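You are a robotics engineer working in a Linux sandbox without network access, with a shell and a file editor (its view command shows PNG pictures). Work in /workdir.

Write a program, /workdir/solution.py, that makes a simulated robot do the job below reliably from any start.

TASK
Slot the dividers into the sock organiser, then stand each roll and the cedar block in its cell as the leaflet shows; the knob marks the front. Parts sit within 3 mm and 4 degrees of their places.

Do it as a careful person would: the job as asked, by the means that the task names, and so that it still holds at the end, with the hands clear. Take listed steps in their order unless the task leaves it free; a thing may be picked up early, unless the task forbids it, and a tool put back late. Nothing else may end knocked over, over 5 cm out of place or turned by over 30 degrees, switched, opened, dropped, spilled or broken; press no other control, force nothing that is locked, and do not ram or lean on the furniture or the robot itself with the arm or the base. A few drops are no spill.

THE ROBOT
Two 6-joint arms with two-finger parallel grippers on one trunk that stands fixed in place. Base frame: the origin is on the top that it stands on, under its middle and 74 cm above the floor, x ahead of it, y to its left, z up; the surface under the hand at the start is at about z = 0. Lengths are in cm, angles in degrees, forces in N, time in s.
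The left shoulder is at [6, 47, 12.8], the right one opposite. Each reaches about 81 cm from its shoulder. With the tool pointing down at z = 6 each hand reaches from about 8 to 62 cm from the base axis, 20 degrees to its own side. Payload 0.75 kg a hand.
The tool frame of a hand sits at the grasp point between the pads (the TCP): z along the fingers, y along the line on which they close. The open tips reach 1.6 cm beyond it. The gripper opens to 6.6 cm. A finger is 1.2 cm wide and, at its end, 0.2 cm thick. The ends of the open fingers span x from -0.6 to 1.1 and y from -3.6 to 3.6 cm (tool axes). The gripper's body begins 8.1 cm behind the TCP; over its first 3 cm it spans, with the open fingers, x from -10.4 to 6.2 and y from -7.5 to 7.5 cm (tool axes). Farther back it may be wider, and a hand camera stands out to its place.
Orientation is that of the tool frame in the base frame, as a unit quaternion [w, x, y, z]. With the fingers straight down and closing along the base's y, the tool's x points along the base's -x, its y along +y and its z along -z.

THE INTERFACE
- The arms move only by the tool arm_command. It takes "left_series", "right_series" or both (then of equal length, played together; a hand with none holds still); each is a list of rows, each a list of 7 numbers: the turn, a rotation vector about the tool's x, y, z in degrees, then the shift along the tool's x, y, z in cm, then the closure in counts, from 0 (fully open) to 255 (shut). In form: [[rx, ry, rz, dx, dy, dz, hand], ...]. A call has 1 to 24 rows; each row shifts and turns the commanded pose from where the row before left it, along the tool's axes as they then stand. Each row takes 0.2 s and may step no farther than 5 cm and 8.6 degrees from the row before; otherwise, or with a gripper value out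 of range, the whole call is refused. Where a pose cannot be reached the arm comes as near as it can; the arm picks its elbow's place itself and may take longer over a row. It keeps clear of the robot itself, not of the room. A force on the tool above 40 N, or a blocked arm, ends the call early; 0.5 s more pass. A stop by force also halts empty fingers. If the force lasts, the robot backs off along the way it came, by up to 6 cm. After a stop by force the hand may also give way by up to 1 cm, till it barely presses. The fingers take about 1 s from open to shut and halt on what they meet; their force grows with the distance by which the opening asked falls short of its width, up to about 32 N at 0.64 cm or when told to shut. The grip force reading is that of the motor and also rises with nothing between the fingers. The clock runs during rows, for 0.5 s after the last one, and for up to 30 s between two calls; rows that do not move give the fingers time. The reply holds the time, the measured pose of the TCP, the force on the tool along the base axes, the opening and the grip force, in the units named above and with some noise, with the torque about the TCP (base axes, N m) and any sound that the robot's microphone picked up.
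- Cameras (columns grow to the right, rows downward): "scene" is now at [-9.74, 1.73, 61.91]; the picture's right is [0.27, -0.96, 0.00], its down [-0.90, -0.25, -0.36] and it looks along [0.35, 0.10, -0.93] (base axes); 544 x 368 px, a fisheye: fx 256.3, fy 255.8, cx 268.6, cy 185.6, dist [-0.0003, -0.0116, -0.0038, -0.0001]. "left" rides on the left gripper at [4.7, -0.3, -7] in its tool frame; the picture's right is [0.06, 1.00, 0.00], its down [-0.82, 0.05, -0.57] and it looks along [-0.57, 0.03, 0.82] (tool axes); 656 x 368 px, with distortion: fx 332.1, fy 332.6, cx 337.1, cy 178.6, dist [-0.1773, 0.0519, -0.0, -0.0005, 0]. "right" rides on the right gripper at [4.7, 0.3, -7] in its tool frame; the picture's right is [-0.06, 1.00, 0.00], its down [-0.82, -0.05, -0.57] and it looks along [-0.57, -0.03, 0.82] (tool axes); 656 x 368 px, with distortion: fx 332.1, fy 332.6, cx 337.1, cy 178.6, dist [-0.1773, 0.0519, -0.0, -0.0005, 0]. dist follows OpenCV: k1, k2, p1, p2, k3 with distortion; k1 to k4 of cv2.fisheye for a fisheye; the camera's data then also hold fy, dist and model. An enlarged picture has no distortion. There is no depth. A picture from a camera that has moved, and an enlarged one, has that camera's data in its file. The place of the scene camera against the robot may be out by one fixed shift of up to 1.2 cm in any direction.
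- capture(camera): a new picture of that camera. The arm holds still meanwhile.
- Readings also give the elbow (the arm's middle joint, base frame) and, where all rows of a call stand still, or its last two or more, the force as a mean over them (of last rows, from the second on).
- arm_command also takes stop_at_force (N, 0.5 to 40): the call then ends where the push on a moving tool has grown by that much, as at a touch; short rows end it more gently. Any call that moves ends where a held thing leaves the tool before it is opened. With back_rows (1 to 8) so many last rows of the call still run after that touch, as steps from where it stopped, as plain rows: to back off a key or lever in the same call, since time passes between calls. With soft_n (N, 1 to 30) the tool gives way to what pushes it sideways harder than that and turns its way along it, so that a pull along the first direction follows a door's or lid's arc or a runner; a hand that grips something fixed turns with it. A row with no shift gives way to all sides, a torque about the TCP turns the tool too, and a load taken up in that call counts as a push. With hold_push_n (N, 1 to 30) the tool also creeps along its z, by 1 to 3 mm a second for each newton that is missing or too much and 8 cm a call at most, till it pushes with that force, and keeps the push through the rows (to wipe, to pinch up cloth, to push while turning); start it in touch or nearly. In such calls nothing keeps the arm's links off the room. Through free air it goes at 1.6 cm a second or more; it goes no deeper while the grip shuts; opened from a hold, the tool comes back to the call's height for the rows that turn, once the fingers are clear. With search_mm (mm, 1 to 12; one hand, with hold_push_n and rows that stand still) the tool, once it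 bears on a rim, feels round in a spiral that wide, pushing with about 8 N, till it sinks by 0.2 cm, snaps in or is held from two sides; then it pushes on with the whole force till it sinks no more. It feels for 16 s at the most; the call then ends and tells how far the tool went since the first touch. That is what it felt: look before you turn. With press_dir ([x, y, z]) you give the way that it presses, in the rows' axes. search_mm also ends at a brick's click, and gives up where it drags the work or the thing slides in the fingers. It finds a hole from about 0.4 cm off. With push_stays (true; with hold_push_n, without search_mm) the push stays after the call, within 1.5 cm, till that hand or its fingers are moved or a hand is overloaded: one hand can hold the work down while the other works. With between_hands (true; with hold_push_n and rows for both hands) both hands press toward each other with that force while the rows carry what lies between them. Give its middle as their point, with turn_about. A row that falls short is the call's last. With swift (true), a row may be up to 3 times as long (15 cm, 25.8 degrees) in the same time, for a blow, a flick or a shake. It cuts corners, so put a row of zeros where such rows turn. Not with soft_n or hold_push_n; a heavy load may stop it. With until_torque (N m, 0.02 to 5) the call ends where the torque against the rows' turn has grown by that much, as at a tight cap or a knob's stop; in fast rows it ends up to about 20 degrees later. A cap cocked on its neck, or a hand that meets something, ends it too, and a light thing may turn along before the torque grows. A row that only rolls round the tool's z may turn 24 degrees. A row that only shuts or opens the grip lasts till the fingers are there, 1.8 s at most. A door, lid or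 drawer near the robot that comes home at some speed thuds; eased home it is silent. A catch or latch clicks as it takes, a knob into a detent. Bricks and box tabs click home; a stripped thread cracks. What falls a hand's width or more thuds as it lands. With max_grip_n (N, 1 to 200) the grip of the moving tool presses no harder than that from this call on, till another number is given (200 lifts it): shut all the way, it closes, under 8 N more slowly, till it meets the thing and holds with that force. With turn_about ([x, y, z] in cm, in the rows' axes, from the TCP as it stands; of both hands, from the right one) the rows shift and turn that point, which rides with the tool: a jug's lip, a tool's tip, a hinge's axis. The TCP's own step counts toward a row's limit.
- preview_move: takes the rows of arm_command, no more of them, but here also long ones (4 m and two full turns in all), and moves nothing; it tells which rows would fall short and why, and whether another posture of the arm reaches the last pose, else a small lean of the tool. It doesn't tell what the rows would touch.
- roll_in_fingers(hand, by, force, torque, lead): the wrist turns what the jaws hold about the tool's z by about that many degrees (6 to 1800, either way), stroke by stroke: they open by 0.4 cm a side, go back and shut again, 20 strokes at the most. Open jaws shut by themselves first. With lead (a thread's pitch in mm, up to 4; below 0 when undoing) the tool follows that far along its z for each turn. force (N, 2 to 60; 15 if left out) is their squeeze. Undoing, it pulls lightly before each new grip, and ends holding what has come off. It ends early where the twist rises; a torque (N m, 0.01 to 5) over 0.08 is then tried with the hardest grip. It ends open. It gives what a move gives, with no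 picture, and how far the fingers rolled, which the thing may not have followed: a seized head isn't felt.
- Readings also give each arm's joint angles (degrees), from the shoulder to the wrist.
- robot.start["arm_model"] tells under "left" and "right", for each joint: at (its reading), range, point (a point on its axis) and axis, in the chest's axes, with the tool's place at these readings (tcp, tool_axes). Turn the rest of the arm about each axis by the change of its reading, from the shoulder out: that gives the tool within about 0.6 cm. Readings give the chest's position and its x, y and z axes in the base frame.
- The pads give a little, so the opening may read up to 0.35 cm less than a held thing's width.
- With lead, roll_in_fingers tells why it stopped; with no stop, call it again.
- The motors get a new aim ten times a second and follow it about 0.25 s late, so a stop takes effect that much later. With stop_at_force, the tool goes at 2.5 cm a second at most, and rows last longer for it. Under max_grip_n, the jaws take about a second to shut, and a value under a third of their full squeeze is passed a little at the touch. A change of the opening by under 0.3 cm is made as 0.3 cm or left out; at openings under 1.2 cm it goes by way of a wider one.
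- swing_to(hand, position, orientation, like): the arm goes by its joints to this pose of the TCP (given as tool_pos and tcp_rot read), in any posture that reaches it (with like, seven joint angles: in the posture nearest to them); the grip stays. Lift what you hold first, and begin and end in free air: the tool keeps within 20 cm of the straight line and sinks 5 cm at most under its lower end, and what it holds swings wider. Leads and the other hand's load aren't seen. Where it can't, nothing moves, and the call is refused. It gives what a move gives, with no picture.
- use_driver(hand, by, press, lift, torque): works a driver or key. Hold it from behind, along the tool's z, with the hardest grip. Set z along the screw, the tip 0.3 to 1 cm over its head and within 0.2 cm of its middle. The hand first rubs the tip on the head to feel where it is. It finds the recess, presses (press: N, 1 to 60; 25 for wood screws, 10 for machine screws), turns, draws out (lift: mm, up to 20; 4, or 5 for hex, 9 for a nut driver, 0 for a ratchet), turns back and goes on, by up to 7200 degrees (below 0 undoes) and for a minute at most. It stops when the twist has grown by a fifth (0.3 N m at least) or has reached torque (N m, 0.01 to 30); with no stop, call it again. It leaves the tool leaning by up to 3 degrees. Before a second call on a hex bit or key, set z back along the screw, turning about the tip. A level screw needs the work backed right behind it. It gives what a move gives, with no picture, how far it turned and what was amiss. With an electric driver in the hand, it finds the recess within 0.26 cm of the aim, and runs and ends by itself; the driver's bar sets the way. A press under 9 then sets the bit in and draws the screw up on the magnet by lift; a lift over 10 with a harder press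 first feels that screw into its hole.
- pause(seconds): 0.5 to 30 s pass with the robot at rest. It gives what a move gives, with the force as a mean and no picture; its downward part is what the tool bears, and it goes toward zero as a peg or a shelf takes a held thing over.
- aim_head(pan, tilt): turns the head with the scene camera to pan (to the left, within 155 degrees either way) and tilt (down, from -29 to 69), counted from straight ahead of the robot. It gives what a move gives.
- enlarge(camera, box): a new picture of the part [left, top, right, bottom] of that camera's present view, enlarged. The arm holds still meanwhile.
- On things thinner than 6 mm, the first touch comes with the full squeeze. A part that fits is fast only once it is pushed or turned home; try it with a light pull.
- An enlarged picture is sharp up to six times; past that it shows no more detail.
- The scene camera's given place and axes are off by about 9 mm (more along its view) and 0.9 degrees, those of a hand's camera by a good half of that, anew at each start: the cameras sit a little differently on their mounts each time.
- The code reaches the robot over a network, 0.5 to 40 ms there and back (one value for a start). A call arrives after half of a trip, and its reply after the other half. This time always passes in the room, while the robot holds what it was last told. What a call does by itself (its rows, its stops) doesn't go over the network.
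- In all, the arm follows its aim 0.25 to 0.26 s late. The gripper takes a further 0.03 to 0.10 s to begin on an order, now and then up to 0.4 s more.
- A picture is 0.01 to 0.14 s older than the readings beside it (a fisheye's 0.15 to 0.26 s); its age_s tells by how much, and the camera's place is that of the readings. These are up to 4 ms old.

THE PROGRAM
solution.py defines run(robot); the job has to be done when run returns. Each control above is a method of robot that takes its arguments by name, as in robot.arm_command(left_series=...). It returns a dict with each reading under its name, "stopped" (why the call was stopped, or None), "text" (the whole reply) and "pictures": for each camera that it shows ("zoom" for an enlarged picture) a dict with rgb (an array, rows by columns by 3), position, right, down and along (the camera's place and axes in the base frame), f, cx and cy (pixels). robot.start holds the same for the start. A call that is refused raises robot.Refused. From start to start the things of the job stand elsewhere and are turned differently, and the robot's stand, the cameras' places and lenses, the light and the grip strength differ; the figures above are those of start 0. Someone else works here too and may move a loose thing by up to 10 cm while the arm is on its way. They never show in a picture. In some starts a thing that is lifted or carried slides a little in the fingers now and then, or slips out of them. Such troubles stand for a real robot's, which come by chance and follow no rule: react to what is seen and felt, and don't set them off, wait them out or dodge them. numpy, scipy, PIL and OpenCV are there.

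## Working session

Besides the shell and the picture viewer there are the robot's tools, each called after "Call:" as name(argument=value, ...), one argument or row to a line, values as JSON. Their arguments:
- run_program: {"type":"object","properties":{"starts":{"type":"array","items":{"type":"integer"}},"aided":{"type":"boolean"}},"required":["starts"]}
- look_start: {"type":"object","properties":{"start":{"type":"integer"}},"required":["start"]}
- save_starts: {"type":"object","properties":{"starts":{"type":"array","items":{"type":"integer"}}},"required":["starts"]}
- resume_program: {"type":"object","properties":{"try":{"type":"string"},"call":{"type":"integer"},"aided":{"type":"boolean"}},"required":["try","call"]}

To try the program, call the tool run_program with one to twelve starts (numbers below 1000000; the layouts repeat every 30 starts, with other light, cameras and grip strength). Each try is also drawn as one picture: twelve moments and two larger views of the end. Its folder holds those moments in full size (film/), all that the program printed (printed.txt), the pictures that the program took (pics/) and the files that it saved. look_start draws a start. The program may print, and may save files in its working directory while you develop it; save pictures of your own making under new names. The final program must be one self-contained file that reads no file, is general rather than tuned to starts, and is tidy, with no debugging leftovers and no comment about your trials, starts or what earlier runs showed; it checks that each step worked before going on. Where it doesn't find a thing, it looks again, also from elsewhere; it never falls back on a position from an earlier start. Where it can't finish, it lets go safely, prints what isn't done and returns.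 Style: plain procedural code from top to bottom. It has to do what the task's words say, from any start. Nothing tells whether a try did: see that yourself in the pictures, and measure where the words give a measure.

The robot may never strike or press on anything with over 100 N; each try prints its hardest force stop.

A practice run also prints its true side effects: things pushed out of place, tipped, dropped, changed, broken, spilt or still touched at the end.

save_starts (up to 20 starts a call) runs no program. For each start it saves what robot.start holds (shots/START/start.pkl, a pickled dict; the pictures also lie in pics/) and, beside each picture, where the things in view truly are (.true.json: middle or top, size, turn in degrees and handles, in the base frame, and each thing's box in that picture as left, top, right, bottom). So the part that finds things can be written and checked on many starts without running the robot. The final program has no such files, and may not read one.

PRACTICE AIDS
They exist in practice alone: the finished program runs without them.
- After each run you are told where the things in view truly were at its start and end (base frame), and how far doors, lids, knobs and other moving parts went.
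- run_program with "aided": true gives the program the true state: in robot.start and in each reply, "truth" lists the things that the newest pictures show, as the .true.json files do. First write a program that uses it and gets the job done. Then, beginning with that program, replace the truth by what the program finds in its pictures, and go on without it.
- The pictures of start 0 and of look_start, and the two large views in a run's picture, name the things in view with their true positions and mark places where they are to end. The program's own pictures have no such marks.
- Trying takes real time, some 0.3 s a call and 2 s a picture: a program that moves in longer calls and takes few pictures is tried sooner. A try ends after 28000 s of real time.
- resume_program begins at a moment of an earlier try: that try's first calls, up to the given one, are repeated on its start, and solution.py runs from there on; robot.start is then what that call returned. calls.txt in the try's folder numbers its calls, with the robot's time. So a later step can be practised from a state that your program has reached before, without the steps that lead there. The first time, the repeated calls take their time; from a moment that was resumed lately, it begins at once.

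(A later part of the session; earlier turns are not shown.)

```bash
cd /workdir && cat src/50_look.py src/55_leaflet.py
```

```text
# ---------------------------------------------------------------- looking

def scenery_of(state):
    return [state['left'], state['right'], *(thing for thing in state['things'] if 'pose' in thing)]


def take_picture(state, name, points=None):
    """A camera's picture, or an enlarged one of the part that shows some points, with its camera attached."""
    robot = state['robot']
    camera = state['eye'] if name == 'scene' else state[name]['camera']
    if points is None:
        view = dict(robot.capture(camera=name)['pictures'][name])
    else:
        lens = robot.start['pictures'][name]
        spots, size = project(lens, camera['pose'], points), np.array(lens['rgb'].shape[1::-1])
        middle = np.clip((spots.min(axis=0) + spots.max(axis=0)) / 2, 20, size - 20)
        half = np.maximum(np.ptp(spots, axis=0) / 2 + 4, size[0] / 12)
        box = np.clip([middle - half, middle + half], 0, size).ravel().round()
        view = dict(robot.enlarge(camera=name, box=box.astype(int).tolist())['pictures']['zoom'])
    if name == 'scene':
        camera['pose'] = camera['correction'] @ camera_pose(view)
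    view['camera'] = camera
    return view


def corners_of(things):
    return np.vstack([apply(thing['pose'], thing['shape']['corners']) for thing in things])


def standing_spread(shift, angle):
    """The freedom of a thing that stays on its support."""
    return spread_of(shift, angle)[:, [0, 1, 5]]


def resting_spread(thing, shift, angle):
    """The freedom of a thing at rest; a fallen roll may lie askew on a tray's rim."""
    return spread_of((shift, shift, 0.25), 6) if is_fallen(thing['pose']) else standing_spread(shift, angle)


def observe(state, views, things, free, guesses=80):
    """Fit things to views and learn from it where the hands truly are; tells whether the first thing and most others show."""
    arms = [arm for arm in (state[hand] for hand in HANDS)
            if any(rides_on(body, arm) for body in things + [view['camera'] for view in views])]
    before = [true_pose(arm, arm['angles']) for arm in arms]
    roots = [np.linalg.cholesky(rates @ arm['doubt'] @ rates.T) for arm, (_, rates) in zip(arms, before)]
    scenery = scenery_of(state)
    poses = [body['pose'] for body in scenery]
    centre_on_spiral(views, things[0], scenery)
    left = fit(views, things, scenery, list(zip(arms, roots)) + free, guesses)
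    support = np.average([thing['support'] for thing in things], weights=[thing['seen'] + 1 for thing in things])
    shown = support > 0.45 - 0.12 * (len(things) < 3) and things[0]['support'] > 0.28
    for arm, (pose, rates), root, part in zip(arms, before, roots, (slice(0, 6), slice(6, 12))) if shown else []:
        gain = arm['doubt'] @ rates.T @ np.linalg.inv(root @ root.T)
        arm['error'] = arm['error'] + gain @ offset(arm['pose'], pose)
        arm['doubt'] = arm['doubt'] - gain @ root @ (np.eye(6) - left[part, part]) @ root.T @ gain.T
        if arm['held']:
            arm['held']['grip'] = inverse(arm['pose']) @ arm['held']['pose']
    for body, pose in [] if shown else zip(scenery, poses):
        body['pose'] = pose
    for arm in arms:
        set_angles(arm, arm['angles'])
    return shown


def shows_spiral(view, thing, scenery):
    if thing['kind'] not in ROLLS or thing['kind'] == 'cedar' or is_fallen(thing['pose']):
        return False
    eye = view['camera']['pose'][:3, 3]
    points = apply(thing['pose'], spiral_outline(thing['shape'], apply(inverse(thing['pose']), eye), view['f'])[:, 0])
    covered = hidden(eye, points, [other for other in scenery if other is not thing])
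    return (in_picture(view, project(view, view['camera']['pose'], points)) & ~covered).sum() > 70


def centre_on_spiral(views, thing, scenery):
    """Shift a roll across its axis to where the spiral on its top shows best, and note how that is turned and wound."""
    for view in [view for view in views if shows_spiral(view, thing, scenery)][:1]:
        x, y = np.mgrid[-3.2:3.21:0.04, -3.2:3.21:0.04]
        top = apply(thing['pose'], np.dstack([x, y, 0 * x + thing['shape']['height'] / 2 - SPIRAL_DEPTH]))
        light = np.log(colours_at(view, project(view, view['camera']['pose'], top)).mean(axis=2) + 20)
        lines = np.minimum(cv2.morphologyEx(light, cv2.MORPH_BLACKHAT, np.ones((7, 7))), 0.12)
        radius = np.hypot(x, y)
        matches = []
        for sense in (1, -1):
            wave = np.exp(1j * (2 * np.pi * radius / SPIRAL_PITCH - sense * np.arctan2(y, x))) * (radius < SPIRAL_RADIUS)
            match = fftconvolve(lines - lines.mean(), wave[::-1, ::-1], 'same') * (radius < 1.3)
            best = np.argmax(np.abs(match))
            matches.append((abs(match.flat[best]), best, (np.angle(match.flat[best]), sense)))
        _, best, spiral = max(matches)
        thing['pose'] = thing['pose'] @ frame((x.flat[best], y.flat[best], 0))
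        thing.setdefault('spiral', spiral)


def slopes_of(view, blur):
    """The picture's colour gradients, relative to its local brightness."""
    if ('slopes', blur) not in view:
        smooth = cv2.GaussianBlur(view['rgb'].astype(np.float32), (0, 0), blur)
        slopes = np.stack(np.gradient(smooth, axis=(1, 0)), axis=2)
        view['slopes', blur] = slopes * (2.5 * blur / (smooth.mean(axis=2) + 30))[..., None, None]
    return view['slopes', blur]


def colour_code(rgb, grey):
    logs = np.log((rgb + 2) / (grey + 2))
    return np.stack([logs.mean(axis=-1), logs[..., 0] - logs[..., 1], logs[..., 2] - logs[..., 1]], axis=-1)


def likeness(code, colour):
    return np.exp(-0.5 * (((code - colour) / (0.4, 0.12, 0.15)) ** 2).sum(axis=-1))


def pixels_at(view, image, points):
    """An image's values where points fall in a view, and which of them lie in it."""
    spots = project(view, view['camera']['pose'], points)
    inside = in_picture(view, spots)
    spots = (spots * inside[..., None]).round().astype(int)
    return image[spots[..., 1], spots[..., 0]], inside


def search(view, shape, poses, reach, step, grey=None):
    """Slide a shape over the table round each pose; gives the best poses, by outline and colour, with their scores."""
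    camera = view['camera']['pose']
    grid = np.mgrid[-reach[0]:reach[0]:step, -reach[1]:reach[1]:step, 0:1].reshape(3, -1).T
    scale = view['f'] / np.linalg.norm(poses[0][:3, 3] - camera[:3, 3])
    slopes = slopes_of(view, max(0.8, round(0.6 * step * scale) / 2))
    if grey is not None:
        fitting = likeness(colour_code(cv2.blur(view['rgb'].astype(np.float32), (3, 3)), grey), shape['colour'])
    found = []
    for pose in poses:
        shifts, weights = grid, np.ones(len(grid))
        if grey is not None:
            values, inside = pixels_at(view, fitting, apply(pose, shape['probes']) + grid[:, None])
            weights = np.minimum(2 * (values * inside).mean(axis=1), 1)
            shifts, weights = grid[weights > 0.5], weights[weights > 0.5]
        if len(shifts) == 0:
            continue
        trial = {'shape': shape, 'pose': pose}
        rows = outline(trial, view)
        if 'edges' in shape:
            rows = rows[~hidden(camera[:3, 3], rows[:, 0] + 0.08 * rows[:, 2], [trial])]
        points, along, inward, tints = rows[::1 + len(rows) // 120].transpose(1, 0, 2)
        middle = project(view, camera, points)
        normals = unit(project(view, camera, points + 0.01 * along) - middle)[:, ::-1] * (1, -1)
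        normals *= np.sign(((project(view, camera, points + 0.01 * inward) - middle) * normals).sum(axis=1))[:, None]
        values, inside = pixels_at(view, slopes, points + shifts[:, None])
        contrast = np.einsum('snij,ni,nj->sn', values, normals, tints)
        scores = (np.tanh(np.maximum(contrast, 0) / 0.1) * inside).mean(axis=1) * weights
        for _ in range(25):
            best = np.argmax(scores)
            found.append((scores[best], frame(shifts[best]) @ pose))
            scores[np.linalg.norm(shifts - shifts[best], axis=1) < 2] = 0
    return sorted(found, key=lambda candidate: -candidate[0])


def depth_in(points, thing):
    """How deep each point lies in a thing; below zero outside it."""
    local = apply(inverse(thing['pose']), points)
    return -np.min([(local @ planes[:, :3].T + planes[:, 3]).max(axis=1) for planes in thing['shape']['solids']], axis=0)


def table_view(state, middle, reach):
    """The scene camera's enlarged picture of a patch of the table."""
    return take_picture(state, 'scene', box_corners((*np.subtract(middle, reach), 0), (*np.add(middle, reach), 8)))


def set_pose(state, body, pose):
    """Put a body at a pose, with all that rides on it."""
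    for thing in state['things']:
        if thing is not body and rides_on(thing, body):
            thing['pose'] = pose @ inverse(body['pose']) @ thing['pose']
    body['pose'] = pose


def learn_grey(state, view):
    """Take the organiser's bare floor as a camera's measure for colours."""
    floor = apply(state['organiser']['pose'], [[x, y, FLOOR] for x in range(-4, 7, 2) for y in range(-8, 9, 2)])
    colours, inside = pixels_at(view, view['rgb'], floor)
    inside &= ~hidden(view['camera']['pose'][:3, 3], floor + (0, 0, 0.1), scenery_of(state))
    view['camera']['grey'] = np.median(colours[inside], axis=0)


def find_organiser(state):
    """Find the organiser and, the first time, the error of the scene camera by it."""
    organiser, eye = state['organiser'], state['eye']
    known, first = [organiser['pose']] if 'grey' in eye else [], 'grey' not in eye
    view = take_picture(state, 'scene')
    turned = [level(35, 0, 0, yaw) for yaw in range(-32, 33, 4)]
    for pose in known + [pose for _, pose in search(view, organiser['shape'], turned, (20, 25), 1.0)[:3]]:
        set_pose(state, organiser, pose)
        view = take_picture(state, 'scene', corners_of([organiser]))
        free = [(organiser, standing_spread(2, 4))] + [(eye, spread_of((0.6, 0.6, 1.2), 0.6, eye['pose'][:3, :3]))] * first
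        fit([view], [organiser], scenery_of(state), free, 500)
        if organiser['support'] > 0.55:
            if first:
                eye['correction'] = eye['pose'] @ inverse(camera_pose(view))
                state['backdrop'] = organiser['pose'] @ level(INSIDE[0] + WALL + 1.5, 0, 0)
                learn_grey(state, view)
            return True
    for pose in known:
        set_pose(state, organiser, pose)
    return False


def colour_match(state, views, thing):
    """How well the colours agree with a thing where the views show it."""
    others, matches = [other for other in scenery_of(state) if other is not thing], []
    probes = apply(thing['pose'], thing['shape']['probes'])
    for view in views:
        colours, inside = pixels_at(view, cv2.blur(view['rgb'].astype(np.float32), (5, 5)), probes)
        inside &= ~hidden(view['camera']['pose'][:3, 3], probes, others, 0.1)
        matches += list(likeness(colour_code(colours[inside], view['camera']['grey']), thing['shape']['colour']))
    return np.mean(matches or [0])


def rate(state, views, thing):
    """Fit a resting thing to some views and tell how well it shows there, by its outline and a roll also by its colour."""
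    centre_on_spiral(views, thing, scenery_of(state))
    fit(views, [thing], scenery_of(state), [(thing, resting_spread(thing, 0.3, 0.7))], 40)
    if thing['kind'] in ROLLS:
        return 1.2 * thing['support'] * min(1, 3 * colour_match(state, views, thing))
    return 0.85 * thing['support']


def resting_poses(thing, middle, fallen):
    """The ways in which a thing can stand on the table, or a roll can lie there."""
    if fallen:
        return [on_side(*middle, 0.4 + thing['shape']['radius'], yaw) for yaw in range(0, 180, 15)]
    yaws = [0] if thing['kind'] in ROLLS else range(0, 180, 3)
    return [level(*middle, 0.4 + thing['shape']['height'] / 2, yaw) for yaw in yaws]


def is_inside(state, pose):
    return (np.abs(apply(inverse(state['organiser']['pose']), pose[:3, 3])[:2]) < INSIDE).all()


def settled(state, thing, pose):
    """A pose, lifted onto the organiser's floor if it lies within its walls."""
    return raised(pose, FLOOR + thing['shape']['height'] / 2 - pose[2, 3]) if is_inside(state, pose) else pose


def is_free(state, thing, pose):
    """Whether a thing can be at a pose: in front of the backdrop, and not in another thing, though dividers may cross."""
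    gaps = clearance(state, apply(pose, thing['shape']['probes']), thing)
    return (gaps < 0.5).sum() <= (0 if thing['kind'] in ROLLS else 2) and not (is_fallen(pose) and is_inside(state, pose))


def likely_poses(state, views, lost, fallen):
    """Where views of the table suggest that lost things of a kind stand, or lie."""
    thing, found, poses = lost[0], [], []
    for view, (middle, reach) in ((view, view['patch']) for view in views if 'patch' in view):
        found += search(view, thing['shape'], resting_poses(thing, middle, fallen), reach, 0.35, view['camera']['grey'])
    for _, pose in sorted(found, key=lambda candidate: -candidate[0])[:600]:
        pose = settled(state, thing, pose)
        if len(poses) < 4 + 3 * len(lost) and all(apart(pose, other) > 1.5 for other in poses) and is_free(state, thing, pose):
            poses.append(pose)
    return poses


def find_things(state, views):
    """Look for the things without a pose, also in slots and where they were last seen; a roll that was lost may have fallen.

    A pose at which a closer look has found nothing counts for less.
    """
    for kind in dict.fromkeys(thing['kind'] for thing in state['things'] if 'pose' not in thing):
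        lost = [thing for thing in state['things'] if thing['kind'] == kind and 'pose' not in thing]
        last = [thing['last'] for thing in lost if 'last' in thing]
        poses = likely_poses(state, views, lost, False) + [state['organiser']['pose'] @ place for place in slots_of(kind)] + last
        poses += likely_poses(state, views, lost, True) if last and kind in ROLLS else []
        trials = [{'kind': kind, 'shape': lost[0]['shape'], 'pose': pose} for pose in poses]
        for trial in trials:
            rating, fallen = rate(state, views, trial), is_fallen(trial['pose'])
            doubts = sum(apart(trial['pose'], pose) < 1.5 and is_fallen(pose) == fallen for pose in state['mirages'])
            trial['rating'] = rating * 0.7 ** (doubts + fallen)
        for trial in sorted(trials, key=lambda trial: -trial['rating']):
            if lost and trial['rating'] > SEEN and is_free(state, trial, trial['pose']):
                lost.sort(key=lambda thing: apart(thing.get('last', trial['pose']), trial['pose']))
                lost.pop(0).update(trial)


def forget(thing):
    thing['last'] = thing['pose']
    for trait in ('pose', 'spiral', 'carrier', 'placed'):
        thing.pop(trait, None)


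def hand_view(state, patch):
    """A picture of a patch of the table from high over it, by the nearer hand."""
    arm = state['left' if patch[0][1] > 0 else 'right']
    travel(state, arm, in_reach(arm, frame((patch[0][0] - 8, patch[0][1], 30), tool_turn(0, -15))))
    view = take_picture(state, arm['name'])
    view.update(camera={trait: arm['camera'][trait] for trait in ('pose', 'grey')}, patch=patch)
    park(state, arm)
    return view


def survey(state):
    """With the arms out of the way, find again whatever is no longer where it was; tells whether the organiser was found."""
    for hand in HANDS:
        park(state, state[hand])
    if not find_organiser(state):
        return False
    views = [take_picture(state, 'scene', corners_of([state['organiser']]))]
    views += [{**table_view(state, *patch), 'patch': patch} for patch in PATCHES]
    for thing in [thing for thing in state['things'][1:] if 'pose' in thing]:
        before = thing['pose']
        if rate(state, views, thing) < (SEEN if thing.get('placed') else 0.5):
            forget(thing)
        elif thing.get('placed') and thing['kind'] not in ROLLS:
            play = apply(inverse(before), thing['pose'][:3, 3])[1] if thing['kind'] == 'short' else 0
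            thing['pose'] = before @ frame((0, play, 0))
    find_things(state, views)
    return True


# ---------------------------------------------------------------- the leaflet

def dark_panels(rgb):
    """Dark four-cornered drawings on light paper, each straightened to 40 pixels a cell with a margin of one cell."""
    grey = rgb.mean(axis=2)
    paper = cv2.morphologyEx(cv2.blur(grey, (3, 3)), cv2.MORPH_CLOSE, np.ones((121, 121), np.uint8))
    for share in (0.56, 0.64, 0.72, 0.8):
        mask = binary_fill_holes(binary_opening(grey < share * paper, np.ones((3, 3))))
        mask = binary_opening(mask, np.ones((9, 9))).astype(np.uint8)
        for contour in cv2.findContours(mask, cv2.RETR_EXTERNAL, cv2.CHAIN_APPROX_SIMPLE)[0]:
            hull = cv2.convexHull(contour)
            corners = cv2.approxPolyDP(hull, 0.03 * cv2.arcLength(hull, True), True)[:, 0].astype(np.float32)
            if len(corners) == 4 and cv2.contourArea(contour) > max(2000, 0.8 * cv2.contourArea(hull)):
                corners = np.roll(corners, -np.argmin(corners.sum(axis=1)), axis=0)
                flatten = cv2.getPerspectiveTransform(corners, np.float32([(40, 40), (200, 40), (200, 160), (40, 160)]))
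                yield cv2.warpPerspective(rgb, flatten, (240, 200), borderMode=cv2.BORDER_REPLICATE)


def read_panel(panel):
    """Match the cells of a drawing from above, its knob at the bottom, to the things; gives the misfit and their cells."""
    strip = panel[169:178].mean(axis=(0, 2))
    if strip[114:126].mean() > 0.87 * min(strip[70:105].mean(), strip[135:170].mean()):
        return np.inf, []
    paper = np.median(panel[169:178, 50:190], axis=(0, 1))
    cells = [(row, column) for column in range(4) for row in range(3)]
    patches = [panel[47 + 40 * row:73 + 40 * row, 47 + 40 * column:73 + 40 * column] for row, column in cells]
    codes = np.array([colour_code(patch[5:-5, 5:-5].mean(axis=(0, 1)), paper) for patch in patches])
    filled = np.array([min(np.log(patch.mean(axis=2) + 2).std() / 0.12, 1) for patch in patches])
    kinds = CONTENTS + (None,) * (len(cells) - len(CONTENTS))
    misfit = np.array([(((codes - (ROLLS[kind]['drawn'] if kind else EMPTY_CELL)) / (0.18, 0.1, 0.15)) ** 2).sum(axis=1)
                       + 9 * (filled - bool(kind)) ** 2 for kind in kinds])
    order = linear_sum_assignment(misfit)[1]
    return misfit[range(len(kinds)), order].max(), [cells[i] for i in order[:len(CONTENTS)]]


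def read_leaflet(view):
    """The cell of each roll, as x and y in the organiser, or None if the view doesn't show them."""
    upright = view['rgb'] if view['down'][0] < 0 else view['rgb'][::-1, ::-1]
    misfit, cells = min(map(read_panel, dark_panels(upright.astype(np.float32))), default=(np.inf, []))
    return [((1 - row) * 2 * INSIDE[0] / 3, (1.5 - column) * INSIDE[1] / 2) for row, column in cells] if misfit < 8 else None
```

```bash
cd /workdir && cat src/60_plan.py src/70_act.py src/90_run.py
```

```text
# ---------------------------------------------------------------- planning

def hand_points(width):
    """Points on the fingers, the gripper's body and its camera."""
    share = np.linspace(0, 0.5, 4)[:, None, None, None]
    parts = [(share * part[:, None] + (1 - share) * part).reshape(-1, 3) for part in (FINGER, KNUCKLE)]
    finger = np.vstack(parts) + (0, width / 2, 0)
    body = np.mgrid[-10.4:6.2:9j, -7.5:7.5:7j, -8.1:-8.1:1j].reshape(3, -1).T
    return np.vstack([finger, finger * (1, -1, 1), body, CAMERA_BODY])


def clearance(state, points, apart_from):
    """How far each point keeps from the table, the things on it and what stands behind the organiser."""
    behind = apply(inverse(state['backdrop']), points)
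    gaps = np.minimum(points[:, 2], 0.3 * behind[:, 2] - behind[:, 0])
    for thing in state['things']:
        if 'pose' in thing and thing is not apart_from:
            corners = corners_of([thing])
            near = ((points > corners.min(axis=0) - 2) & (points < corners.max(axis=0) + 2)).all(axis=1)
            if near.any():
                gaps[near] = np.minimum(gaps[near], -depth_in(points[near], thing))
    return gaps


def grips_of(thing, fallen):
    """Tool poses in a thing's frame, each with its cost, the cheapest first; a fallen roll is taken aslant, to be stood up."""
    end = thing['shape']['height'] / 2 - 1.75
    if fallen:
        tilts = (-90, -75, -55, -50, -45, 45, 50, 55, 60, 65, 75, 90)
        grips = [(((abs(tilt) - 60) / 12) ** 2, (0.5 * np.sign(tilt), 0, end), tilt) for tilt in tilts]
    elif thing['kind'] in ROLLS:
        grips = [((tilt / 12) ** 2, (0, 0, end), tilt) for tilt in range(-45, 46, 5)]
    else:
        alongs = (-10, -3.5, 3.5, 10) if thing['kind'] == 'long' else (-6, -0.8, 0, 0.8, 6)
        grips = [((tilt / 9) ** 2 + (along / 4) ** 2, (along, 0, 0.3), tilt) for along in alongs for tilt in range(-25, 26, 5)]
    return [(cost, frame(spot, tool_turn(0, tilt)) @ frame(-TIP)) for cost, spot, tilt in sorted(grips)]


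def wrist_is_easy(angles):
    """Whether the wrist is bent enough to steer well, and the forearm isn't rolled over."""
    return angles[4] > 25 and abs(angles[3]) < 90


def postures(state, arm, thing, pose, grip, width):
    """The ways to have a grip on a thing at a pose: cost, the pose with the thing turned alike, and the wrist's roll."""
    load, points, found = apply(inverse(grip), thing['shape']['corners']), hand_points(width), []
    ends = [pose, pose @ frame(rotation=turn((180, 0, 0)))] if is_fallen(pose) else [pose]
    for turned in (end @ level(0, 0, 0, yaw) for end in ends for yaw in range(0, 360, 15 if thing['kind'] in ROLLS else 180)):
        tool = turned @ grip
        high = solve_joints(arm, lifted(tool, load, CLEAR + 1)) if tool[2, 2] < -0.4 and abs(tool[2, 1]) < 0.3 else None
        low = solve_joints(arm, tool) if can_hold(arm, high) else None
        gap = clearance(state, apply(tool, points), thing).min() if can_hold(arm, low) and wrist_is_easy(low) else 0
        if gap > 0.1:
            found.append(((low[5] / 70) ** 2 + (25 / high[2]) ** 4 + 0.4 / min(gap, 1.5), turned, low[5]))
    return found


def plan_transfer(state, thing, start, goal):
    """The cheapest way for one arm to take a thing from one pose to another."""
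    best, shape = {'cost': np.inf}, thing['shape']
    for cost, grip in grips_of(thing, is_fallen(start)):
        for arm in (state[hand] for hand in HANDS if cost + 1 < best['cost']):
            ends = postures(state, arm, thing, goal, grip, shape['release'])
            for first, begin, roll in postures(state, arm, thing, start, grip, shape['approach']) if ends else []:
                for second, end, later in ends:
                    total = cost + first + second + ((later - roll) / 120) ** 2
                    if total < best['cost'] and (thing['kind'] in ROLLS or abs(later - roll) < 150):
                        best = {'cost': total, 'arm': arm, 'grip': grip, 'start': begin, 'goal': end}
    return best


def stopovers(state, thing):
    """Free places where one arm can leave a thing for the other, or where there is room to stand a fallen roll up."""
    fallen = is_fallen(thing['pose'])
    if thing['kind'] in ROLLS:
        places = [level(-INSIDE[0] - 9, y, thing['shape']['height'] / 2) for y in ((-22, -15, 15, 22) if fallen else (-6, 0, 6))]
    else:
        places = [level(0, y, ASTRIDE) for y in (-3.5, -1.5, 1.5, 3.5) if thing['kind'] == 'short']
    taken = [other['pose'] for other in state['things']
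             if 'pose' in other and other['kind'] in (*ROLLS, thing['kind']) and not (fallen and other is thing)]
    places = [state['organiser']['pose'] @ place for place in places]
    return [place for place in places if all(apart(place, pose) > 6.5 for pose in taken)]


def slots_of(kind):
    height = FLOOR + BOARD_HEIGHT / 2
    return {'long': [level(x, 0, height, 90) for x in LONG_SLOTS[::-1]],
            'short': [level(0, y, height) for y in SHORT_SLOTS]}.get(kind, [])


def plan_step(state, thing):
    """The next transfer that brings a thing to its place, directly or by way of a stopover."""
    goal = state['organiser']['pose'] @ thing['place']
    best = plan_transfer(state, thing, thing['pose'], goal)
    for place in stopovers(state, thing) if best['cost'] > RELAY_COST + 3 else []:
        second = plan_transfer(state, thing, place, goal)
        first = plan_transfer(state, thing, thing['pose'], place) if second['cost'] < best['cost'] else second
        if first['cost'] + second['cost'] + RELAY_COST < best['cost']:
            best = {**first, 'cost': first['cost'] + second['cost'] + RELAY_COST}
    return best if 'arm' in best else None


def plan_rescue(state, thing):
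    """The transfer that stands a fallen roll up at a stopover or, if it lies too awkwardly for that, lays it down there."""
    standing = stopovers(state, thing)
    for goals in (standing, [on_side(*place[:2, 3], thing['shape']['radius'], 90) for place in standing]):
        plans = [plan_transfer(state, thing, thing['pose'], goal) for goal in goals]
        if any('arm' in plan for plan in plans):
            return min(plans, key=lambda plan: plan['cost'])
    return None


# ---------------------------------------------------------------- picking and placing

def find_mount(arm, views):
    """Learn how the hand's camera sits from the outlines of the fingers; tells whether both of them showed."""
    camera, trials = arm['camera'], []
    given = arm['pose'] @ inverse(forward(arm, arm['angles'])[0]) @ camera_pose(views[-1])
    for doubt in (0.45, 0.7, 1):
        camera['pose'] = given
        fit(views, [arm], [], [(camera, spread_of((doubt, doubt, 2 * doubt), 0.3, given[:3, :3]))], 3000)
        trials.append((arm['support'], inverse(arm['pose']) @ camera['pose']))
    support, arm['mount'] = max(trials, key=lambda trial: trial[0])
    return support > 0.55


def calibrate(state, arm):
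    """Learn where the hand's camera is, and the arm's errors from the organiser; tells whether that worked."""
    organiser, side, views = state['organiser'], np.sign(arm['points'][0, 1]), []
    for x, y, yaw in ((-5, 9, -40), (2, 12, -100)):
        travel(state, arm, organiser['pose'] @ frame((x, y * side, 20), tool_turn(yaw * side, 5)))
        take_readings(state, state['robot'].pause(seconds=0.5))
        views.append({**take_picture(state, arm['name']), 'angles': arm['angles']})
    shown = find_mount(arm, views)
    for view in views if shown else []:
        set_angles(arm, view['angles'])
        shown = observe(state, [view], [organiser], [], 1000)
    if shown:
        learn_grey(state, views[-1])
    park(state, arm)
    return shown


def grip_spread(arm, doubt, swing):
    """The freedom of a held thing: it slides along the pads and swings about the fingertips, a roll less than a divider."""
    angles = np.array([1.5 * doubt, swing, 0.5 * doubt]) * (0.25 if arm['held']['kind'] in ROLLS else 1)
    spread = spread_of(np.array([0.3, 0.08, 0.3]) * doubt, angles, arm['pose'][:3, :3])
    lever = arm['held']['pose'][:3, 3] - apply(arm['pose'], TIP)
    spread[:3, 3:] = np.radians(np.cross(spread[3:, 3:].T, lever)).T
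    return spread


def follow_slide(arm, view):
    """The held thing may have slid down in the fingers: put it at the depth at which the hand's camera shows it best."""
    thing, trials = arm['held'], []
    for slide in (0, 0.4, 0.8, 1.2, 1.6):
        trial = {**thing, 'pose': raised(thing['pose'], -slide)}
        centre_on_spiral([view], trial, [arm])
        fit([view], [trial], [arm], [(trial, grip_spread(arm, 0.5, 3))], 20)
        trials.append((max(trial['support'], SEEN) - 0.05 * bool(slide), slide))
    thing['pose'] = raised(thing['pose'], -max(trials)[1])


def look(state, arm, thing, spread):
    """Measure a thing and what stands round it with the hand's camera and a second one; tells whether they were there."""
    around = [other for other in state['things'] if other is not thing and 'pose' in other
              and apart(other['pose'], thing['pose']) < (24 if other is state['organiser'] else 13)]
    free = [(thing, spread)] + [(other, standing_spread(0.15, 0.3)) for other in around if not other.get('carrier')]
    second = state.get('watcher') or 'scene'
    shown = corners_of([thing] + around) if second == 'scene' else apply(thing['pose'], thing['shape']['corners'] * 1.4)
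    views = [take_picture(state, arm['name']), take_picture(state, second, shown)]
    if arm['held']:
        follow_slide(arm, views[0])
    return observe(state, views, [thing] + around, free)


def holds(arm, thing):
    return abs(arm['width'] + 0.13 - thing['shape']['width']) < 0.1 + 0.1 * thing['shape']['width']


def check_grip(state, arm, doubt, swing):
    """Measure how the held thing lies in the fingers; tells whether it is still there."""
    thing = arm['held']
    return holds(arm, thing) and any(look(state, arm, thing, grip_spread(arm, doubt * wider, swing * wider)) for wider in (1, 3))


def let_go(state, arm, width):
    """Open the fingers and draw them up."""
    set_opening(state, arm, width)
    if arm['held']:
        arm['held']['carrier'], arm['held'] = None, None
    lift(state, arm, 4)


def is_astride(state, thing, pose):
    """Whether a thing, at that pose, is a short divider half way down on the long ones."""
    return thing['kind'] == 'short' and is_inside(state, pose) and ASTRIDE - 1.2 < pose[2, 3] < ON_RIMS - 0.4


def pick(state, arm, thing, grip):
    """Take a thing up; tells what went wrong, if anything did."""
    set_opening(state, arm, thing['shape']['approach'])
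    if travel(state, arm, raised(thing['pose'] @ grip, 3.6)):
        return 'the hand could not get to it'
    thing.update(carrier=None, placed=False)
    thing.pop('spiral', None)
    if not look(state, arm, thing, resting_spread(thing, 0.5, 1)):
        state['mirages'].append(thing['pose'])
        forget(thing)
        return 'it was not where it had been'
    lower(state, arm, thing['pose'] @ grip, 0.9, 0.15)
    set_opening(state, arm, 0)
    if not holds(arm, thing):
        let_go(state, arm, thing['shape']['approach'])
        return 'the fingers missed it'
    held = inverse(arm['pose']) @ thing['pose']
    held[1, 3] -= apply(held @ grip, TIP)[1]
    thing.update(carrier=arm, grip=held, origin=thing['pose'])
    arm['held'] = thing
    lift(state, arm, 1.3 if is_astride(state, thing, thing['origin']) else 4)
    return None if holds(arm, thing) else 'it slipped out of the fingers'


def tool_for(state, thing, place, height):
    """The tool pose that has the held thing at some height over a place in the organiser's frame."""
    return raised(state['organiser']['pose'] @ place, height) @ inverse(thing['grip'])


def miss_of(state, thing, place):
    return offset(inverse(state['organiser']['pose']) @ thing['pose'], place)


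def post_watcher(state, arm, place):
    """A short divider shows edge-on to its own hand and to the scene camera, so the other hand looks from the side."""
    other = state[OTHER[arm['name']]]
    side = np.sign(other['points'][0, 1])
    pose = state['organiser']['pose'] @ frame((0, place[1, 3] + 21 * side, 21), tool_turn(-90 * side, 45))
    set_opening(state, other, OPENING)
    state['watcher'] = None if travel(state, other, pose) else other['name']


def straighten(state, arm, thing, gate, grip):
    """Rest a divider that has swung in the fingers on the rims beside a gate, which turns it level again."""
    level_grip = inverse(frame(apply(inverse(thing['grip']), TIP), grip[:3, :3]) @ frame(-TIP))
    dip = (inverse(level_grip) @ thing['grip'])[2, 0]
    shift = -np.sign(dip) * 0.7 if thing['kind'] == 'long' else np.sign(gate[0, 0]) * 0.9
    thing['grip'], rest = level_grip, gate @ level(shift, 0, 0)
    move(state, arm, [in_reach(arm, tool_for(state, thing, rest, height + 14 * abs(dip))) for height in (1.5, 0.6)], 1.5)
    lower(state, arm, tool_for(state, thing, rest, 0), 0.6)
    lift(state, arm, 2)
    check_grip(state, arm, 1, 3)


def enter(state, arm, thing, place, grip, height):
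    """Lower a held divider past a height at which it meets slots, trying anew while it catches on them."""
    gate = raised(place, height - place[2, 3])
    for _ in range(12):
        for depth, least in ((0.9, 0.38), (1.8, 1.0)):
            lower(state, arm, tool_for(state, thing, gate, -depth), 0.35)
            if not check_grip(state, arm, 0.4, 3):
                return False
            if corners_of([thing])[:, 2].max() > height + BOARD_HEIGHT / 2 - least:
                break
        else:
            return True
        lift(state, arm, 2.2 - miss_of(state, thing, gate)[2])
        if height == ON_RIMS and np.linalg.norm(offset(inverse(thing['grip']), grip)[3:]) > 6:
            straighten(state, arm, thing, gate, grip)
        move(state, arm, [in_reach(arm, tool_for(state, thing, gate, above)) for above in (2.3, 1.5)], 1.5)
        if not check_grip(state, arm, 0.4, 1.5):
            return False
    return False


def bring(state, arm, thing, place):
    """Carry the held thing over a place, which may have moved with the organiser; tells whether it is seen there."""
    above = frame((0.8 * (thing['kind'] == 'short'), 0, FLOOR + thing['shape']['height'] / 2 - place[2, 3])) @ place
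    for _ in range(2):
        if travel(state, arm, tool_for(state, thing, above, 7)) or not holds(arm, thing):
            return False
        if thing['kind'] == 'short':
            post_watcher(state, arm, place)
        if check_grip(state, arm, 1, 3):
            return True
        park(state, state[OTHER[arm['name']]])
        find_organiser(state)
    return False


def slide(state, arm, thing, place):
    """Shift a short divider along the long ones to a place; drawing it off them could drag them out of their slots.

    It leans on the way, so that it bridges the notches that it passes.
    """
    post_watcher(state, arm, place)
    end, way = raised(place, ASTRIDE + 1.5 - place[2, 3]), miss_of(state, thing, place)[1]
    leaning = [nudge(end, np.array([0, share * way, 0, 15 * np.sign(way), 0, 0])) for share in (1, 0.5, 0)]
    poses = [tool_for(state, thing, pose, 0) for pose in leaning + [end]]
    return not move(state, arm, poses, 0.8) and check_grip(state, arm, 1, 3)


def put(state, arm, thing, place, grip):
    """Set the held thing down at a place in the organiser's frame; tells what went wrong, if anything did."""
    if not (slide if is_astride(state, thing, thing['origin']) else bring)(state, arm, thing, place):
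        return 'it did not get over its place'
    if thing['kind'] in ROLLS:
        lower(state, arm, tool_for(state, thing, place, 1.2), 1.0)
        if not check_grip(state, arm, 0.5, 2):
            return 'it was lost from sight on the way down'
        lower(state, arm, tool_for(state, thing, place, 0.1), 0.4, 0.11)
    else:
        heights = [height for height in GATES[thing['kind']] if place[2, 3] < height - 0.5 < thing['pose'][2, 3]]
        if not all(enter(state, arm, thing, place, grip, height) for height in heights):
            return 'it did not go into its slots'
        lower(state, arm, tool_for(state, thing, place, -0.1), 0.6)
    let_go(state, arm, thing['shape']['release'])
    thing['pose'] = state['organiser']['pose'] @ place
    if not look(state, arm, thing, spread_of((0.2, 0.2, 0.05 if thing['kind'] in ROLLS else 0.3), 0.5)):
        return 'it was not where it had been put'
    return None


def put_back(state, arm, thing):
    """Leave a thing where it was taken from, or astride where it is, if it is still in the fingers."""
    kept, rest = holds(arm, thing), thing['origin']
    if kept and is_astride(state, thing, thing['pose']):
        rest = raised(thing['pose'], ASTRIDE - thing['pose'][2, 3])
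    elif kept:
        travel(state, arm, raised(rest, 3) @ inverse(thing['grip']))
    if kept:
        lower(state, arm, rest @ inverse(thing['grip']), 0.4, 0.15)
    let_go(state, arm, thing['shape']['release'])
    thing['pose'] = rest
    if not kept:
        forget(thing)


# ---------------------------------------------------------------- the job

def is_placed(state, thing, tolerance):
    """Whether a thing is in its place; a divider's slots fix it sideways better than the cameras can tell."""
    miss = miss_of(state, thing, thing['place'])
    if thing['kind'] in ROLLS:
        return np.linalg.norm(miss[:3]) < tolerance and lean_of(thing['pose']) < 3
    return np.hypot(*miss[:2]) < 0.8 and miss[2] < 0.2 and lean_of(thing['pose']) < 1.5


def transfer(state, thing):
    """Bring a thing one step nearer to its place; tells what went wrong, if anything did."""
    step = (plan_rescue if is_fallen(thing['pose']) else plan_step)(state, thing)
    if step is None:
        return UNREACHABLE
    arm, place = step['arm'], inverse(state['organiser']['pose']) @ step['goal']
    park(state, state[OTHER[arm['name']]])
    thing['pose'] = step['start']
    trouble = pick(state, arm, thing, step['grip']) or put(state, arm, thing, place, step['grip'])
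    state['watcher'] = None
    if arm['held']:
        put_back(state, arm, thing)
    if not trouble and is_placed(state, thing, SET_WITHIN):
        thing.update(placed=True, carrier=state['organiser'])
        if thing['kind'] not in ROLLS:
            thing['pose'] = state['organiser']['pose'] @ place
    return trouble


def find_cells(state):
    """Read the leaflet behind the organiser with the scene camera or, failing that, with a hand's."""
    cells = None
    for y in (-14, 14):
        cells = cells or read_leaflet(table_view(state, apply(state['backdrop'], (7, y, 0))[:2], (8, 24)))
    for hand, places in (('right', (-27, -19, -9)), ('left', (27, 19, 9))):
        for y in places:
            if not cells:
                travel(state, state[hand], in_reach(state[hand], state['backdrop'] @ frame((-14, y, 22), tool_turn(0, 18))))
                cells = read_leaflet(take_picture(state, hand))
        park(state, state[hand])
    return cells


def finish(state, thing):
    """Work on a thing till it is in its place; tells what stands in the way, if it can't be done."""
    for _ in range(8):
        if 'pose' not in thing:
            find_things(state, [hand_view(state, patch) for patch in PATCHES])
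        if 'pose' not in thing:
            return 'it was not found'
        sliding = is_astride(state, thing, thing['pose'])
        trouble = transfer(state, thing)
        if trouble == UNREACHABLE:
            return trouble
        if (trouble or sliding) and not survey(state):
            return 'the organiser was lost from sight'
        if thing.get('placed'):
            return None
    return trouble or 'it did not come to rest in its place'


def unplaced(things):
    return [thing for thing in things if not thing.get('placed')]


def get_ready(state):
    """Find the things and calibrate both hands; tells what went wrong, if anything did."""
    for pan, tilt in HEAD_POSES:
        take_readings(state, state['robot'].aim_head(pan=pan, tilt=tilt))
        if survey(state) and all(calibrate(state, state[hand]) for hand in HANDS[::-1]):
            return None
    return 'the cameras could not make out the organiser'


def fill(state, dividers, rolls):
    """Slot the dividers in, then stand the rolls; after each round, check all of them with the hands clear."""
    for _ in range(6):
        state['mirages'] = []
        if 'place' not in rolls[0]:
            for roll, cell in zip(rolls, find_cells(state) or []):
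                roll['place'] = level(*cell, FLOOR + roll['shape']['height'] / 2)
        for thing in unplaced(dividers) or unplaced(rolls):
            thing['trouble'] = finish(state, thing) if 'place' in thing else 'the leaflet could not be read'
            if not thing.get('placed') and thing['kind'] not in ROLLS:
                break
        if not survey(state):
            return 'the organiser was lost from sight'
        for thing in dividers + rolls:
            thing['placed'] = 'pose' in thing and 'place' in thing and is_placed(state, thing, KEPT_WITHIN)
        if not unplaced(dividers + rolls):
            break
    return None


def run(robot):
    organiser = {'kind': 'organiser', 'shape': organiser_shape()}
    dividers = [{'kind': 'long', 'shape': divider_shape(27.8, SHORT_SLOTS, 1), 'place': place} for place in slots_of('long')]
    dividers += [{'kind': 'short', 'shape': divider_shape(19.8, LONG_SLOTS, -1), 'place': place} for place in slots_of('short')]
    rolls = [{'kind': kind, 'shape': roll_shape(kind)} for kind in CONTENTS]
    state = {'robot': robot, 'eye': {'correction': np.eye(4)}, 'organiser': organiser, 'things': [organiser, *dividers, *rolls],
             'mirages': [], **{hand: make_arm(robot.start, hand) for hand in HANDS}}

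    try:
        trouble = get_ready(state) or fill(state, dividers, rolls)
    except robot.Refused as refusal:
        trouble = f'the robot refused a call ({refusal})'
        take_readings(state, robot.pause(seconds=0.5))
        for arm in (state[hand] for hand in HANDS):
            arm['aim'] = arm['angles']
            if arm['held']:
                put_back(state, arm, arm['held'])
            park(state, arm)

    if trouble:
        print(f'Stopped early: {trouble}.')
    for thing in unplaced(dividers + rolls):
        name = 'block' if thing['kind'] == 'cedar' else 'roll' if thing['kind'] in ROLLS else 'divider'
        print(f"Not done: a {thing['kind']} {name}; {thing.get('trouble') or 'it is not in its place'}.")
    if not trouble and not unplaced(dividers + rolls):
        print('Done: all dividers and rolls are in their places.')
```

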